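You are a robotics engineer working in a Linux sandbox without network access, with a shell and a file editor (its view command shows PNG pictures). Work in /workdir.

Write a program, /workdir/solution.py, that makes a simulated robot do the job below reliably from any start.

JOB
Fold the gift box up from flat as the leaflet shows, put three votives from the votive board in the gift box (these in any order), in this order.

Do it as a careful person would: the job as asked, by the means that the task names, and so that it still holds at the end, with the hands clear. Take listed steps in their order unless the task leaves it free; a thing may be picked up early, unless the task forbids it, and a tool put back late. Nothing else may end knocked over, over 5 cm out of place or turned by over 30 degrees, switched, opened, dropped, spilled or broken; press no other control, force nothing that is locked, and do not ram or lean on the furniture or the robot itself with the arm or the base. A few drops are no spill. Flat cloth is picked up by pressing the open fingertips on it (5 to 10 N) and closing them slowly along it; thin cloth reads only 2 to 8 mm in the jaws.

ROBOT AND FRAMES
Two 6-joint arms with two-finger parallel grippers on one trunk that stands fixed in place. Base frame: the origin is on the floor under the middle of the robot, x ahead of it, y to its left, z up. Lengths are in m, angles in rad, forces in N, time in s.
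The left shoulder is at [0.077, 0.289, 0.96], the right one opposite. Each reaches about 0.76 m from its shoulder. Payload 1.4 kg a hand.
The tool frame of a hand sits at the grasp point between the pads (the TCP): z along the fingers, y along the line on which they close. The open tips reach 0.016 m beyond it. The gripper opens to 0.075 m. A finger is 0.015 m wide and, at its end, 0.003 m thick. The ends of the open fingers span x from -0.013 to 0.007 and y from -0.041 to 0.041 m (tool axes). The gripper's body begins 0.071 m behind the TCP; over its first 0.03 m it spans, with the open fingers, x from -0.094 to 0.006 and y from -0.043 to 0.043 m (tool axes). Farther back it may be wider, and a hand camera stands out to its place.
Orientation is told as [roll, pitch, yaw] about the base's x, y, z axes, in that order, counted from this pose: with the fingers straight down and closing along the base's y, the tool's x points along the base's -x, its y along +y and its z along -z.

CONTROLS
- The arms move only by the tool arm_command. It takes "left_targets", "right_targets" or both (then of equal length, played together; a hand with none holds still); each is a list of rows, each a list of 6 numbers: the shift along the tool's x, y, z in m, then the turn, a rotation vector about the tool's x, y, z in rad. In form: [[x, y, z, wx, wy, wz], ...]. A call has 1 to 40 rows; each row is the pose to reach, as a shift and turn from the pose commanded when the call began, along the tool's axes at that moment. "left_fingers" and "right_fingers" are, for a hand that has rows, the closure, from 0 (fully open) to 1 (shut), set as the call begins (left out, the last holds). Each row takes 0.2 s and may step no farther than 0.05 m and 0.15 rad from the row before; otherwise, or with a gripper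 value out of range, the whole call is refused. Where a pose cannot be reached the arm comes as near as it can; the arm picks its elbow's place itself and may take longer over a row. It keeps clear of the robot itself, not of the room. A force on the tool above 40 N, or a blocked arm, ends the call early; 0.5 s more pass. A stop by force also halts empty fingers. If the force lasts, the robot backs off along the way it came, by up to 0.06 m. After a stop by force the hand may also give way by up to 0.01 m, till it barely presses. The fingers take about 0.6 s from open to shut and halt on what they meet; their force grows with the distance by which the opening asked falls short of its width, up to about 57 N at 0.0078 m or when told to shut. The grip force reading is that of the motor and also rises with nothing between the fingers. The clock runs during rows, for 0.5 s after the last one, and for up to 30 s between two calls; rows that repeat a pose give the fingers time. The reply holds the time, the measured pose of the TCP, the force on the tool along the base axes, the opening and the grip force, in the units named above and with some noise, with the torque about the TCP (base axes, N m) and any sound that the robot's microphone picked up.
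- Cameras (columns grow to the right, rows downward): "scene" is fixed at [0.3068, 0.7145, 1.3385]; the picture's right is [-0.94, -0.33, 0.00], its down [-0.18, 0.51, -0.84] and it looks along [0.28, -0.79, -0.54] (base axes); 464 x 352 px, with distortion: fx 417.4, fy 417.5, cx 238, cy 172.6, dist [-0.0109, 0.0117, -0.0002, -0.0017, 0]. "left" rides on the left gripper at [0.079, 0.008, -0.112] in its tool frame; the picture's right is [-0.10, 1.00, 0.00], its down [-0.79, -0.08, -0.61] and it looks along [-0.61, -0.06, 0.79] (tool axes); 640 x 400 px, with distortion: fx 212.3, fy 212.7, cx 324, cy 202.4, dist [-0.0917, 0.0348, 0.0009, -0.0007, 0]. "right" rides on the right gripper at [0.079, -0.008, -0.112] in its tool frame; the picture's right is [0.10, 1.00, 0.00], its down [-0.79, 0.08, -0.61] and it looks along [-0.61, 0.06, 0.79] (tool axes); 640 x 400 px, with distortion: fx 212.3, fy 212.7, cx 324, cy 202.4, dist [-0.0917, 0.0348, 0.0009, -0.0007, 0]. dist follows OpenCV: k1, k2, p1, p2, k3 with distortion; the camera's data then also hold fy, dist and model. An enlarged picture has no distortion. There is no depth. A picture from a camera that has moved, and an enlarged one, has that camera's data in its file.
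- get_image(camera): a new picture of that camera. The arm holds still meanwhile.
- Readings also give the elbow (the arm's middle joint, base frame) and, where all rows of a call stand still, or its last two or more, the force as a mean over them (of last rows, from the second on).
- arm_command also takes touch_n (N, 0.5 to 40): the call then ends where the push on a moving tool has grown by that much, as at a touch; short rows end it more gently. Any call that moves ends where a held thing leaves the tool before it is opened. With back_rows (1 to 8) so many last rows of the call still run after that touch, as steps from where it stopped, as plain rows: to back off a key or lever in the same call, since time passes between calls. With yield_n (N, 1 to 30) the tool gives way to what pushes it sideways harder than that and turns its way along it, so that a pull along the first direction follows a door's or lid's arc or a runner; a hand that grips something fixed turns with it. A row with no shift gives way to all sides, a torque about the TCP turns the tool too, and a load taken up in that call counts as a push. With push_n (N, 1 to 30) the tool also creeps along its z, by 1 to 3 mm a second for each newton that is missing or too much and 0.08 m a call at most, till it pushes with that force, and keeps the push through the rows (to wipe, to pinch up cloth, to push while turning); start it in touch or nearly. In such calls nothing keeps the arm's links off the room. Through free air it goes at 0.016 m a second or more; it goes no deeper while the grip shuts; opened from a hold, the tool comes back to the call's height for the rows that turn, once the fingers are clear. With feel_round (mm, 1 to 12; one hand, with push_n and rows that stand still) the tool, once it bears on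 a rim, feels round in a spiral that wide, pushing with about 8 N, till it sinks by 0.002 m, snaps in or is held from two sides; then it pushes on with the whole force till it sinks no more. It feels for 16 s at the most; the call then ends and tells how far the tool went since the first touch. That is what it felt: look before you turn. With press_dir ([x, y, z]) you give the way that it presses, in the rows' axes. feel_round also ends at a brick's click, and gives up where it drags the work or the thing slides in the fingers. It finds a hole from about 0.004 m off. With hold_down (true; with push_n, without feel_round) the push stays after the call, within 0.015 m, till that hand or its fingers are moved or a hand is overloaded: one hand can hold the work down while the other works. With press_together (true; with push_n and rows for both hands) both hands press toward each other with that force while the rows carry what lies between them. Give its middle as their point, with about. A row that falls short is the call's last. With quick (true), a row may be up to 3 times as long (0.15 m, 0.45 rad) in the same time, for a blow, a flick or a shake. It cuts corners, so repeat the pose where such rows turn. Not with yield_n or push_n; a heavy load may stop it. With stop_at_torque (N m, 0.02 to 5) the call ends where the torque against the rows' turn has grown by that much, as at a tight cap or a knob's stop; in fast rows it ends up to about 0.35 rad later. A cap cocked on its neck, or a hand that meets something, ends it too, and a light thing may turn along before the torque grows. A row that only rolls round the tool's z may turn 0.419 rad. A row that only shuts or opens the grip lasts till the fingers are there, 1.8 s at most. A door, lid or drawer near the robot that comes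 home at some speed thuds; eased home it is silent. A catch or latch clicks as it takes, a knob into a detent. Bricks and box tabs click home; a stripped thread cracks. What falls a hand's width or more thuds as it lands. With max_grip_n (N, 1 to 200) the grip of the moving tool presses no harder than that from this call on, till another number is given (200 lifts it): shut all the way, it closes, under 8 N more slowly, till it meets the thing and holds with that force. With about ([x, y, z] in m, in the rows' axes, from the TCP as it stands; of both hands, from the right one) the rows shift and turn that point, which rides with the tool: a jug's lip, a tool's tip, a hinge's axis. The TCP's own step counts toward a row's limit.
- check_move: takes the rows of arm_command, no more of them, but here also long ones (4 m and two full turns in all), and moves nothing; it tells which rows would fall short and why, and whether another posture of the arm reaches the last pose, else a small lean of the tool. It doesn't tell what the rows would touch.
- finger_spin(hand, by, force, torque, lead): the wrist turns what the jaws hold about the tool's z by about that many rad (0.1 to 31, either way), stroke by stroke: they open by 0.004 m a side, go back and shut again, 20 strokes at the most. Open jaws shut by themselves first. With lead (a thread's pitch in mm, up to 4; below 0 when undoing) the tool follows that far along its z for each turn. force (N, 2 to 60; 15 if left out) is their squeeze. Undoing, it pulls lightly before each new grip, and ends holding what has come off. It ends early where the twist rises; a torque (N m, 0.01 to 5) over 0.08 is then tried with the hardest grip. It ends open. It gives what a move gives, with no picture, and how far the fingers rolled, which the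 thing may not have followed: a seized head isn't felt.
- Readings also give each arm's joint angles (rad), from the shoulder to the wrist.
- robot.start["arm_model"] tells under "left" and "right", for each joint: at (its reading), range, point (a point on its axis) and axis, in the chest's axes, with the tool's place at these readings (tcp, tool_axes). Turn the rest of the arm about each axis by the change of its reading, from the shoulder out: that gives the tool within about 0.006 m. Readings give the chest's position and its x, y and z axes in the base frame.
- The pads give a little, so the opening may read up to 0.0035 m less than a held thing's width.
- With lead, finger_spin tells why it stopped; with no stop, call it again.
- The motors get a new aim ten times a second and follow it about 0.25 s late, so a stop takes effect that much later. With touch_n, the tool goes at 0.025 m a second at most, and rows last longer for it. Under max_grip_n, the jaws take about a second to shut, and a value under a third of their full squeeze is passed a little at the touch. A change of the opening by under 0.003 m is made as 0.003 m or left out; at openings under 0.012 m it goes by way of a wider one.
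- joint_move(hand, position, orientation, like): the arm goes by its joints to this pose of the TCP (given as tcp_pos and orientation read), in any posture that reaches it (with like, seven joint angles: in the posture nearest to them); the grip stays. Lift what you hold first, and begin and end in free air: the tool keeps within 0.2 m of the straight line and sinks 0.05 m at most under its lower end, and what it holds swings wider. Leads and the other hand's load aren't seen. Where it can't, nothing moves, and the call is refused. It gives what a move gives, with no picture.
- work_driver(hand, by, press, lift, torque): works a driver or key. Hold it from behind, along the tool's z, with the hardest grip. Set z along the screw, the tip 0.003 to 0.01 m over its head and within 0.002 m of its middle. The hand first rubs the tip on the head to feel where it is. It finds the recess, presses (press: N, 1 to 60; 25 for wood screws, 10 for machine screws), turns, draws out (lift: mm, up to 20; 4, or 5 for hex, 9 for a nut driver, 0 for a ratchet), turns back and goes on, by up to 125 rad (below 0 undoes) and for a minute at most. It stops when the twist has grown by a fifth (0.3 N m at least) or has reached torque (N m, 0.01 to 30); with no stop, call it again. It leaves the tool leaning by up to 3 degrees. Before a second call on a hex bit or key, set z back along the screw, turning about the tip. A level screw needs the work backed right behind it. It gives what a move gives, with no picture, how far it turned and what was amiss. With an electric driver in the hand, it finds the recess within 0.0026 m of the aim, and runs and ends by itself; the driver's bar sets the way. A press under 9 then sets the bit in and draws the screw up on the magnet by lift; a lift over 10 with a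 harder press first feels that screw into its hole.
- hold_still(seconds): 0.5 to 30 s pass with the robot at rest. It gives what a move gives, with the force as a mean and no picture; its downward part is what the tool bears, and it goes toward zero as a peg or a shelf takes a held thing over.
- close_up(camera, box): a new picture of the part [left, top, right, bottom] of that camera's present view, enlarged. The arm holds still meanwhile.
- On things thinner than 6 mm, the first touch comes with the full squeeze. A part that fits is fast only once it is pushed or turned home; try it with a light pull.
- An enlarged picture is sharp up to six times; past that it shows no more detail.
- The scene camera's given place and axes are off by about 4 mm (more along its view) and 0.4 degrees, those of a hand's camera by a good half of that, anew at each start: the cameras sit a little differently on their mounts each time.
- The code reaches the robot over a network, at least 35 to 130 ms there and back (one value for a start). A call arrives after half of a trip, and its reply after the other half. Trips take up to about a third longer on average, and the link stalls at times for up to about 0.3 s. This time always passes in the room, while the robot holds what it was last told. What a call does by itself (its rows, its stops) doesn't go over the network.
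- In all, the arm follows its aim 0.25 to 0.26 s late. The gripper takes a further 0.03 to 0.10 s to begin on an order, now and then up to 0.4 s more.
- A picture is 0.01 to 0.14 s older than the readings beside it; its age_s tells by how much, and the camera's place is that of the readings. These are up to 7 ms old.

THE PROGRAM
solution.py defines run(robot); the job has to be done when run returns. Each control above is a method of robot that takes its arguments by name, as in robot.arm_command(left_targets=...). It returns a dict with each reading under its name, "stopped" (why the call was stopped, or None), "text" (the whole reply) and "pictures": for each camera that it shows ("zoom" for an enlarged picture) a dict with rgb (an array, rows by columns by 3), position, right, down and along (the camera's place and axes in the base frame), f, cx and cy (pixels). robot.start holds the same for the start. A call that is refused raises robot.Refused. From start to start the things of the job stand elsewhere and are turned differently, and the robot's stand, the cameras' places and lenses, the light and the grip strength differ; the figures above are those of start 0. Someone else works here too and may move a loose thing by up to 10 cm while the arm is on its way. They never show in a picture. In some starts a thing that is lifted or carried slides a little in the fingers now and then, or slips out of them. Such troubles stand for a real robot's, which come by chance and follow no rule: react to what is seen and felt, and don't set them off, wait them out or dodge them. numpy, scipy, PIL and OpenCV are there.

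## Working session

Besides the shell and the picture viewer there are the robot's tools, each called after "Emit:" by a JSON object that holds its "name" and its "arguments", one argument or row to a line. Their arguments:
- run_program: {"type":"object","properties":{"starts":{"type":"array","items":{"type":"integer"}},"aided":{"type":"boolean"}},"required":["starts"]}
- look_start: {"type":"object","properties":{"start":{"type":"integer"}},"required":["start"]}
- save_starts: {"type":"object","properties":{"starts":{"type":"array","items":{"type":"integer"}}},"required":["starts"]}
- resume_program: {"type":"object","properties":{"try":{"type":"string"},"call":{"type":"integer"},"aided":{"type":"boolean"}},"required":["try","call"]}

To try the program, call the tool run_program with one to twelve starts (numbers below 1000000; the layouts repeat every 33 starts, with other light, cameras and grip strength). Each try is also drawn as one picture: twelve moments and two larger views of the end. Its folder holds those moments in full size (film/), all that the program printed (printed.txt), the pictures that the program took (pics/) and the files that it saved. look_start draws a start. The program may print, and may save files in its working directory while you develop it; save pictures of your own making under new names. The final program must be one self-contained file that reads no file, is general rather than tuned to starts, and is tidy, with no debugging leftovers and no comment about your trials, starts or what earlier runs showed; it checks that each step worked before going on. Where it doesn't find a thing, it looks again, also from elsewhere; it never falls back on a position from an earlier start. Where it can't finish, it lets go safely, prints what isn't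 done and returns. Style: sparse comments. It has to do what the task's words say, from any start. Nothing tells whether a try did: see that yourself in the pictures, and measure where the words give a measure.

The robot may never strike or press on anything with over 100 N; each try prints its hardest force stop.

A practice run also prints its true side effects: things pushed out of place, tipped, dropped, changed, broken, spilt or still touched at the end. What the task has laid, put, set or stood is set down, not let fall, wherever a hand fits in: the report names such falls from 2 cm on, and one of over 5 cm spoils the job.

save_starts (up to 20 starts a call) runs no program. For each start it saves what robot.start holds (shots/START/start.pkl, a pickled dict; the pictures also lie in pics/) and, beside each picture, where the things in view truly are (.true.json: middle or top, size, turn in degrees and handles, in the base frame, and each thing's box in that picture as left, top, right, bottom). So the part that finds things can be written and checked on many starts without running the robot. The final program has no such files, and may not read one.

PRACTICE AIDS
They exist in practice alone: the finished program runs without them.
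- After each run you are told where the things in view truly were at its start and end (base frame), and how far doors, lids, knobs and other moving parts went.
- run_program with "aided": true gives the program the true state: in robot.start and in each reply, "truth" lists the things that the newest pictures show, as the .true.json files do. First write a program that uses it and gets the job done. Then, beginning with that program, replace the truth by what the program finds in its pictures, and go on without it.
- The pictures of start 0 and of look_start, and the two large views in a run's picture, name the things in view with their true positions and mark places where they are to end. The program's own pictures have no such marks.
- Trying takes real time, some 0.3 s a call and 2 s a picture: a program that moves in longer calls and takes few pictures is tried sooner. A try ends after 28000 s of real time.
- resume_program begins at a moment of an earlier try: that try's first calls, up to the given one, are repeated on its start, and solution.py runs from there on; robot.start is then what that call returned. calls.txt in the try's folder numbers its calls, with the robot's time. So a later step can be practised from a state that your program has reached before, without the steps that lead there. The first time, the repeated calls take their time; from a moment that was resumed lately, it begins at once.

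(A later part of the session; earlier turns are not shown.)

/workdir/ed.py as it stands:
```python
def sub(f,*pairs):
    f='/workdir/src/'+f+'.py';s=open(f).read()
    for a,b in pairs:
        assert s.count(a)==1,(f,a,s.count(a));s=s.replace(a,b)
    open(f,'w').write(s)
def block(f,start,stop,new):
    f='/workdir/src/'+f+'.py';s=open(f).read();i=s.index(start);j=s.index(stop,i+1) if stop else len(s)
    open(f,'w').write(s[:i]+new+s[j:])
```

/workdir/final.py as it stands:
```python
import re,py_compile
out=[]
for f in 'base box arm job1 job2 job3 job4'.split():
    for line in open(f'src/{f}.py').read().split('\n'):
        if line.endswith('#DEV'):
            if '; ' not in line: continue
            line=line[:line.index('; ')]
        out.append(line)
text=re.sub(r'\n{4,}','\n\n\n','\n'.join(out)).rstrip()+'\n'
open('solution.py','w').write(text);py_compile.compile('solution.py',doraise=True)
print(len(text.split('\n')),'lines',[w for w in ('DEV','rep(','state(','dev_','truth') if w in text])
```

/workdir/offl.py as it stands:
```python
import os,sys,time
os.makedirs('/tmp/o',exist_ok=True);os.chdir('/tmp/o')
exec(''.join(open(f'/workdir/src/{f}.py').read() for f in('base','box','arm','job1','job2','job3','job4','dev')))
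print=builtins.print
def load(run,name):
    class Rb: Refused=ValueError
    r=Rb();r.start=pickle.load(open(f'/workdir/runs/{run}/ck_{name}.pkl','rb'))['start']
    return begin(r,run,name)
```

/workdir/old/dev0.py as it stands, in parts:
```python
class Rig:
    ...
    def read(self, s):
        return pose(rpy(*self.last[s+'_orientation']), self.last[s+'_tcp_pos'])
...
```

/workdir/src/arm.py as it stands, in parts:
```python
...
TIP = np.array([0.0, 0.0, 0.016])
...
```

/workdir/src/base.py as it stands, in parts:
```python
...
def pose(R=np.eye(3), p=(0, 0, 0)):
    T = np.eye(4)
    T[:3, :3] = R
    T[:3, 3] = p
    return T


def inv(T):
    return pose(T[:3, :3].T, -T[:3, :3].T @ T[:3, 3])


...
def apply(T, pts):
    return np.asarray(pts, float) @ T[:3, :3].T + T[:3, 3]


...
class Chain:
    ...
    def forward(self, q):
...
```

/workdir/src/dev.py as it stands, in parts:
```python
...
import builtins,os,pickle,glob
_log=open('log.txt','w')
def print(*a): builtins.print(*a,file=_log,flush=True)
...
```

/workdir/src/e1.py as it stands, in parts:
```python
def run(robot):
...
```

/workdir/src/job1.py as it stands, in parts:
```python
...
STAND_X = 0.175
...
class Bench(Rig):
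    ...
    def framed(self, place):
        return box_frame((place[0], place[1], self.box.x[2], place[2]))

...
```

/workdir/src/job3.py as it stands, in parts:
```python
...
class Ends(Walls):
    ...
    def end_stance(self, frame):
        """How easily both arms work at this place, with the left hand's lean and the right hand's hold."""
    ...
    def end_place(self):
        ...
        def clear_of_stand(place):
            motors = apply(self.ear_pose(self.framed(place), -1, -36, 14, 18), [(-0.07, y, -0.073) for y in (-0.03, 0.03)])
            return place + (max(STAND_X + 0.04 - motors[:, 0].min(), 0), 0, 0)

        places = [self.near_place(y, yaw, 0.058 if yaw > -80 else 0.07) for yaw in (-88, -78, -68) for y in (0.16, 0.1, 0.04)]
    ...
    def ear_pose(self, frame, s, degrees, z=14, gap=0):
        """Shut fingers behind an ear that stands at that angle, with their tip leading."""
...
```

View /workdir/v/a.png

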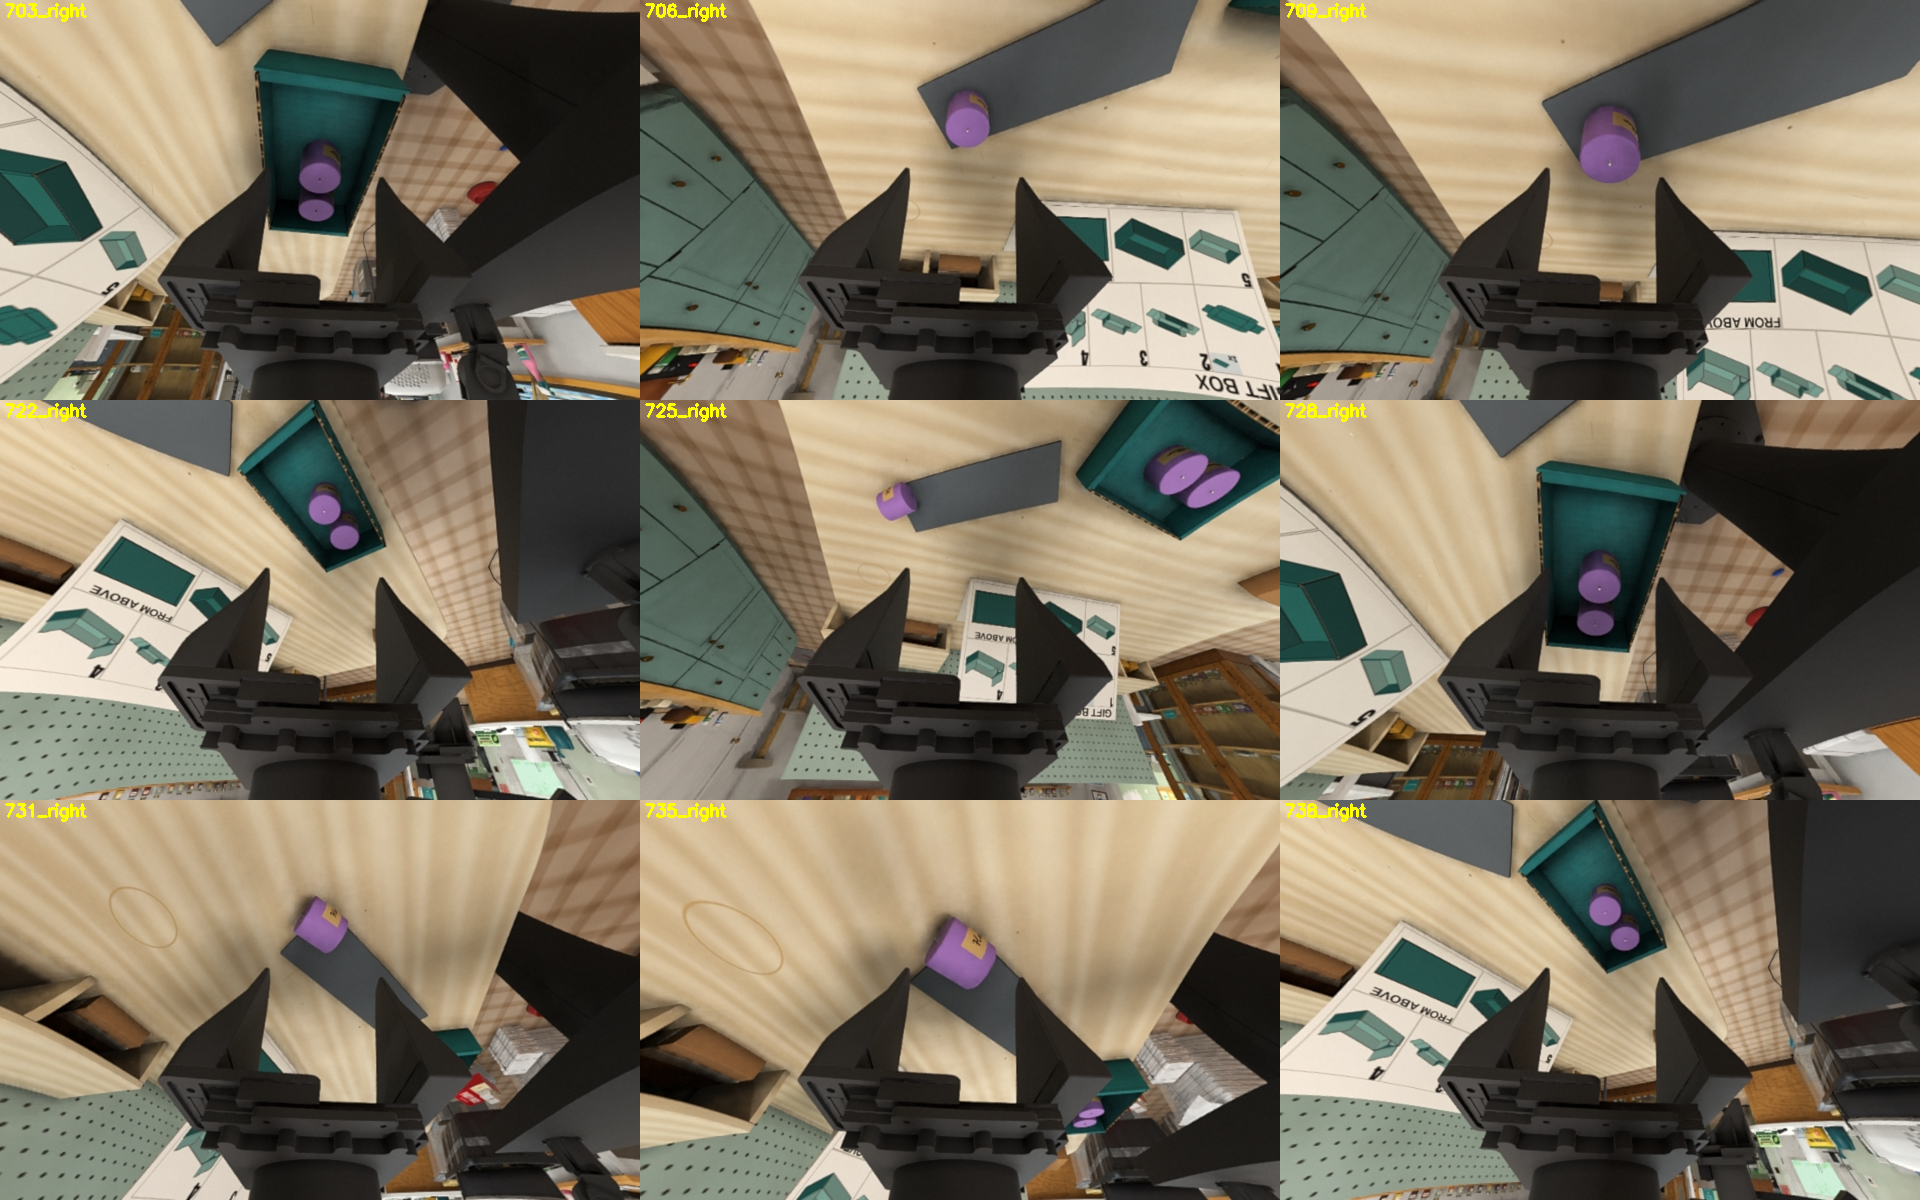

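```bash
cd /workdir; cp -r src old/src_111; cat > /tmp/c.py <<'EOF'
exec(open('/workdir/offl.py').read())
g=load('110_start320','held_1');a=g.arms[L]
T,ax,pts=a.chain.forward(a.q)
print(apply(inv(T@pose(p=TIP)),pts).round(4))
EOF
python3 /tmp/c.py; python3 - <<'EOF'
import sys;sys.path.insert(0,'/workdir')
from ed import *
sub('job3',('''            motors = apply(self.ear_pose(self.framed(place), -1, -36, 14, 18), [(-0.07, y, -0.073) for y in (-0.03, 0.03)])
            return place + (max(STAND_X + 0.04 - motors[:, 0].min(), 0), 0, 0)
''','''            T = self.ear_pose(self.framed(place), -1, -36, 14, 18)
            motors, wrist = apply(T, [(-0.07, y, -0.073) for y in (-0.03, 0.03)]), apply(T, WRIST)
            return place + (max(STAND_X + 0.04 - motors[:, 0].min(), TRUNK_X - 0.13 * wrist[1] - wrist[0], 0), 0, 0)
'''))
EOF
ls runs | grep -c . ; ls runs/*/ck_wall1_*.pkl | awk -F/ '{print $2}' | sort -u | tail -60 | tr '\n' ' '
```

```text
[[ 0.2121  0.2558  0.0166]
 [ 0.1977  0.2416 -0.0242]
 [ 0.133   0.1789 -0.2724]
 [-0.0444  0.0003 -0.2562]
 [-0.0719 -0.028  -0.1823]
 [-0.044  -0.     -0.1469]]
200
071_start12 076_start12 076_start28 076_start3 076_start9 084_start12 084_start28 084_start3 084_start5 085_start5 086_start38 086_start40 086_start42 086_start47 086_start61 089_start66 089_start71 089_start72 089_start73 089_start88 089_start94 090_start104 090_start34 090_start35 090_start37 090_start41 090_start43 090_start44 090_start46 094_start48 094_start49 094_start50 094_start51 094_start52 094_start53 094_start54 094_start67 097_start56 097_start57 097_start58 097_start60 097_start62 097_start63 097_start64 097_start65 097_start87 105_start219 105_start231 105_start236 105_start237 105_start238 105_start259 106_start236 106_start237 106_start238 110_start320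 110_start329 
```

```bash
cd /workdir; cat > /tmp/c.py <<'EOF'
exec(open('/workdir/offl.py').read())
g=load('110_start320','held_1');a=g.arms[L];a.offset[:]=0;g.box.x[2]=.74
for l in open('/workdir/runs/111_start320/log.txt'):
    m=re.match(r'\(-36, 14, 18\) (\S+) (\S+) xmin (\S+)',l)
    if m:
        yaw,y,x=map(float,m.groups());T=g.ear_pose(g.framed((x,y,np.radians(yaw))),-1,-36,14,18)
        w=apply(T,(-0.044,0,-0.182));print(yaw,y,x,(w*1e3).round(),round(w[0]+.13*w[1],3),round(w[0]+.2*w[1],3))
EOF
python3 /tmp/c.py
```

```text
-88.0 0.0 0.355 [237. 118. 940.] 0.252 0.261
-88.0 0.03 0.352 [231. 150. 940.] 0.251 0.261
-88.0 0.06 0.345 [221. 181. 939.] 0.244 0.257
-88.0 0.09 0.345 [216. 213. 938.] 0.244 0.259
-88.0 0.12 0.345 [210. 244. 937.] 0.242 0.259
-88.0 0.16 0.347 [206. 284. 936.] 0.243 0.263
-88.0 0.2 0.347 [206. 324. 936.] 0.248 0.271
-78.0 0.0 0.372 [244.  91. 941.] 0.256 0.262
-78.0 0.03 0.37 [239. 123. 941.] 0.255 0.264
-78.0 0.06 0.362 [229. 154. 941.] 0.249 0.26
-78.0 0.09 0.36 [223. 186. 940.] 0.247 0.26
-78.0 0.12 0.36 [217. 218. 939.] 0.246 0.261
-78.0 0.16 0.362 [211. 259. 938.] 0.245 0.263
-78.0 0.2 0.378 [218. 298. 936.] 0.257 0.277
-68.0 0.0 0.385 [252.  63. 941.] 0.26 0.265
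-68.0 0.03 0.383 [248.  94. 941.] 0.26 0.267
-68.0 0.06 0.378 [240. 126. 941.] 0.256 0.265
-68.0 0.09 0.372 [231. 158. 941.] 0.251 0.262
-68.0 0.12 0.372 [226. 189. 941.] 0.251 0.264
-68.0 0.16 0.372 [219. 231. 940.] 0.249 0.265
-68.0 0.2 0.38 [217. 271. 939.] 0.253 0.272
```

```bash
cd /workdir; python3 - <<'EOF'
import sys;sys.path.insert(0,'/workdir')
from ed import *
sub('job3',('''apply(T, WRIST)
            return place + (max(STAND_X + 0.04 - motors[:, 0].min(), TRUNK_X - 0.13 * wrist[1] - wrist[0], 0), 0, 0)
''','''apply(T, (-0.044, 0, -0.182))
            return place + (max(STAND_X + 0.04 - motors[:, 0].min(), STAND_X + 0.11 - 0.2 * wrist[1] - wrist[0], 0), 0, 0)
'''))
EOF
cat > /tmp/c.py <<'EOF'
exec(open('/workdir/offl.py').read())
import multiprocessing as mp
old={};exec(open('/workdir/old/src_111/job3.py').read(),dict(globals()),old)
G=dict(globals());exec(open('/workdir/old/src_111/job3.py').read(),G)
def f(run):
    try:
        g=load(run,'held_1')
        a=G['Ends'].end_place(g);b=g.end_place()
        return f"{run} {int(run.split('start')[1])%33} near {g.near_x:.3f} old {a[:2].round(3)} {np.degrees(a[2]):.0f} new {b[:2].round(3)} {np.degrees(b[2]):.0f} {g.end_stance(g.framed(a))[0]:.2f} {g.end_stance(g.framed(b))[0]:.2f}" +('  <<<' if np.abs(a-b).max()>1e-3 else '')
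    except Exception as e: return f'{run} {e}'
runs=sorted({p.split('/')[3] for p in glob.glob('/workdir/runs/*/ck_held_1.pkl') if p.split('/')[3][:3]>='089'})
for r in mp.Pool(4).map(f,runs): print(r)
EOF
nproc; time python3 /tmp/c.py
```

```text
2
089_start66 0 near 0.379 old [0.437 0.048] -78 new [0.437 0.048] -78 2.16 2.16
089_start71 5 near 0.380 old [0.438 0.264] -78 new [0.438 0.264] -78 2.07 2.07
089_start72 6 near 0.375 old [0.438 0.236] -78 new [0.438 0.236] -78 2.11 2.11
089_start73 7 near 0.382 old [0.45 0.24] -78 new [0.45 0.24] -78 2.11 2.11
089_start88 22 near 0.361 old [0.419 0.04 ] -68 new [0.419 0.04 ] -68 2.16 2.16
089_start94 28 near 0.345 old [0.403 0.132] -78 new [0.403 0.132] -78 2.16 2.16
090_start104 5 near 0.376 old [0.434 0.268] -78 new [0.434 0.268] -78 2.06 2.06
090_start34 1 near 0.322 old [0.392 0.072] -88 new [0.392 0.072] -88 2.16 2.16
090_start35 2 near 0.253 old [0.385 0.176] -68 new [0.392 0.176] -68 2.16 2.16  <<<
090_start37 4 near 0.284 old [0.37 0.04] -88 new [0.377 0.04 ] -88 2.16 2.16  <<<
090_start43 10 near 0.352 old [0.41  0.084] -68 new [0.41  0.084] -68 2.16 2.16
090_start44 11 near 0.329 old [0.399 0.204] -88 new [0.399 0.204] -88 2.16 2.16
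090_start46 13 near 0.352 old [0.41  0.252] -78 new [0.41  0.252] -78 2.12 2.12
093_start41 8 near 0.338 old [0.396 0.148] -78 new [0.396 0.148] -78 2.16 2.16
094_start48 15 near 0.349 old [0.432 0.176] -78 new [0.432 0.176] -78 2.16 2.16
094_start49 16 near 0.363 old [0.421 0.04 ] -78 new [0.421 0.04 ] -78 2.16 2.16
094_start50 17 near 0.306 old [0.38  0.112] -68 new [0.394 0.112] -68 2.16 2.16  <<<
094_start51 18 near 0.392 old [0.45  0.148] -68 new [0.45  0.148] -68 2.16 2.16
094_start52 19 near 0.362 old [0.42  0.108] -68 new [0.42  0.108] -68 2.16 2.16
094_start53 20 near 0.289 old [0.36  0.072] -78 new [0.394 0.1  ] -68 2.16 2.16  <<<
094_start54 21 near 0.376 old [0.434 0.04 ] -68 new [0.434 0.04 ] -68 2.16 2.16
094_start67 1 near 0.322 old [0.392 0.1  ] -88 new [0.392 0.1  ] -88 2.16 2.16
096_start48 15 near 0.349 old [0.432 0.176] -78 new [0.432 0.176] -78 2.16 2.16
097_start56 23 near 0.286 old [0.37  0.024] -68 new [0.401 0.024] -68 2.16 2.16  <<<
097_start57 24 near 0.224 old [0.37  0.096] -68 new [0.394 0.096] -68 2.16 2.16  <<<
097_start58 25 near 0.313 old [0.381 0.152] -68 new [0.393 0.152] -68 2.16 2.16  <<<
097_start60 27 near 0.247 old [0.37 0.16] -88 new [0.37 0.16] -88 2.16 2.16
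097_start62 29 near 0.378 old [0.436 0.136] -78 new [0.436 0.136] -78 2.16 2.16
097_start63 30 near 0.266 old [0.37  0.136] -88 new [0.372 0.136] -88 2.16 2.16  <<<
097_start64 31 near 0.361 old [0.419 0.12 ] -68 new [0.419 0.12 ] -68 2.16 2.16
097_start65 32 near 0.297 old [0.37 0.16] -88 new [0.37 0.16] -88 2.16 2.16
097_start87 21 near 0.375 old [0.433 0.04 ] -68 new [0.433 0.04 ] -68 2.16 2.16
105_start219 21 near 0.375 old [0.433 0.04 ] -68 new [0.433 0.04 ] -68 2.16 2.16
105_start231 0 near 0.380 old [0.438 0.056] -68 new [0.438 0.056] -68 2.16 2.16
105_start236 5 near 0.379 old [0.437 0.264] -78 new [0.437 0.264] -78 2.06 2.06
105_start237 6 near 0.374 old [0.437 0.236] -78 new [0.437 0.236] -78 2.11 2.11
105_start238 7 near 0.375 old [0.438 0.248] -78 new [0.438 0.248] -78 2.11 2.11
105_start259 28 near 0.346 old [0.404 0.128] -78 new [0.404 0.128] -78 2.16 2.16
106_start236 5 near 0.378 old [0.436 0.264] -78 new [0.436 0.264] -78 2.09 2.09
106_start237 6 near 0.374 old [0.437 0.236] -78 new [0.437 0.236] -78 2.12 2.12
106_start238 7 near 0.375 old [0.448 0.248] -78 new [0.448 0.248] -78 2.11 2.11
110_start320 23 near 0.285 old [0.37  0.024] -68 new [0.401 0.024] -68 2.16 2.16  <<<
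110_start329 32 near 0.295 old [0.365 0.16 ] -88 new [0.37  0.164] -88 2.16 2.16  <<<
real	0m49.891s
user	1m31.288s
sys	0m3.962s
```

```bash
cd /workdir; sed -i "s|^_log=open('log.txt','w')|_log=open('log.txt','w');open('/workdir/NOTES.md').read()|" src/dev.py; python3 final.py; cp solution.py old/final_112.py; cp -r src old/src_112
```

```text
1601 lines []
```

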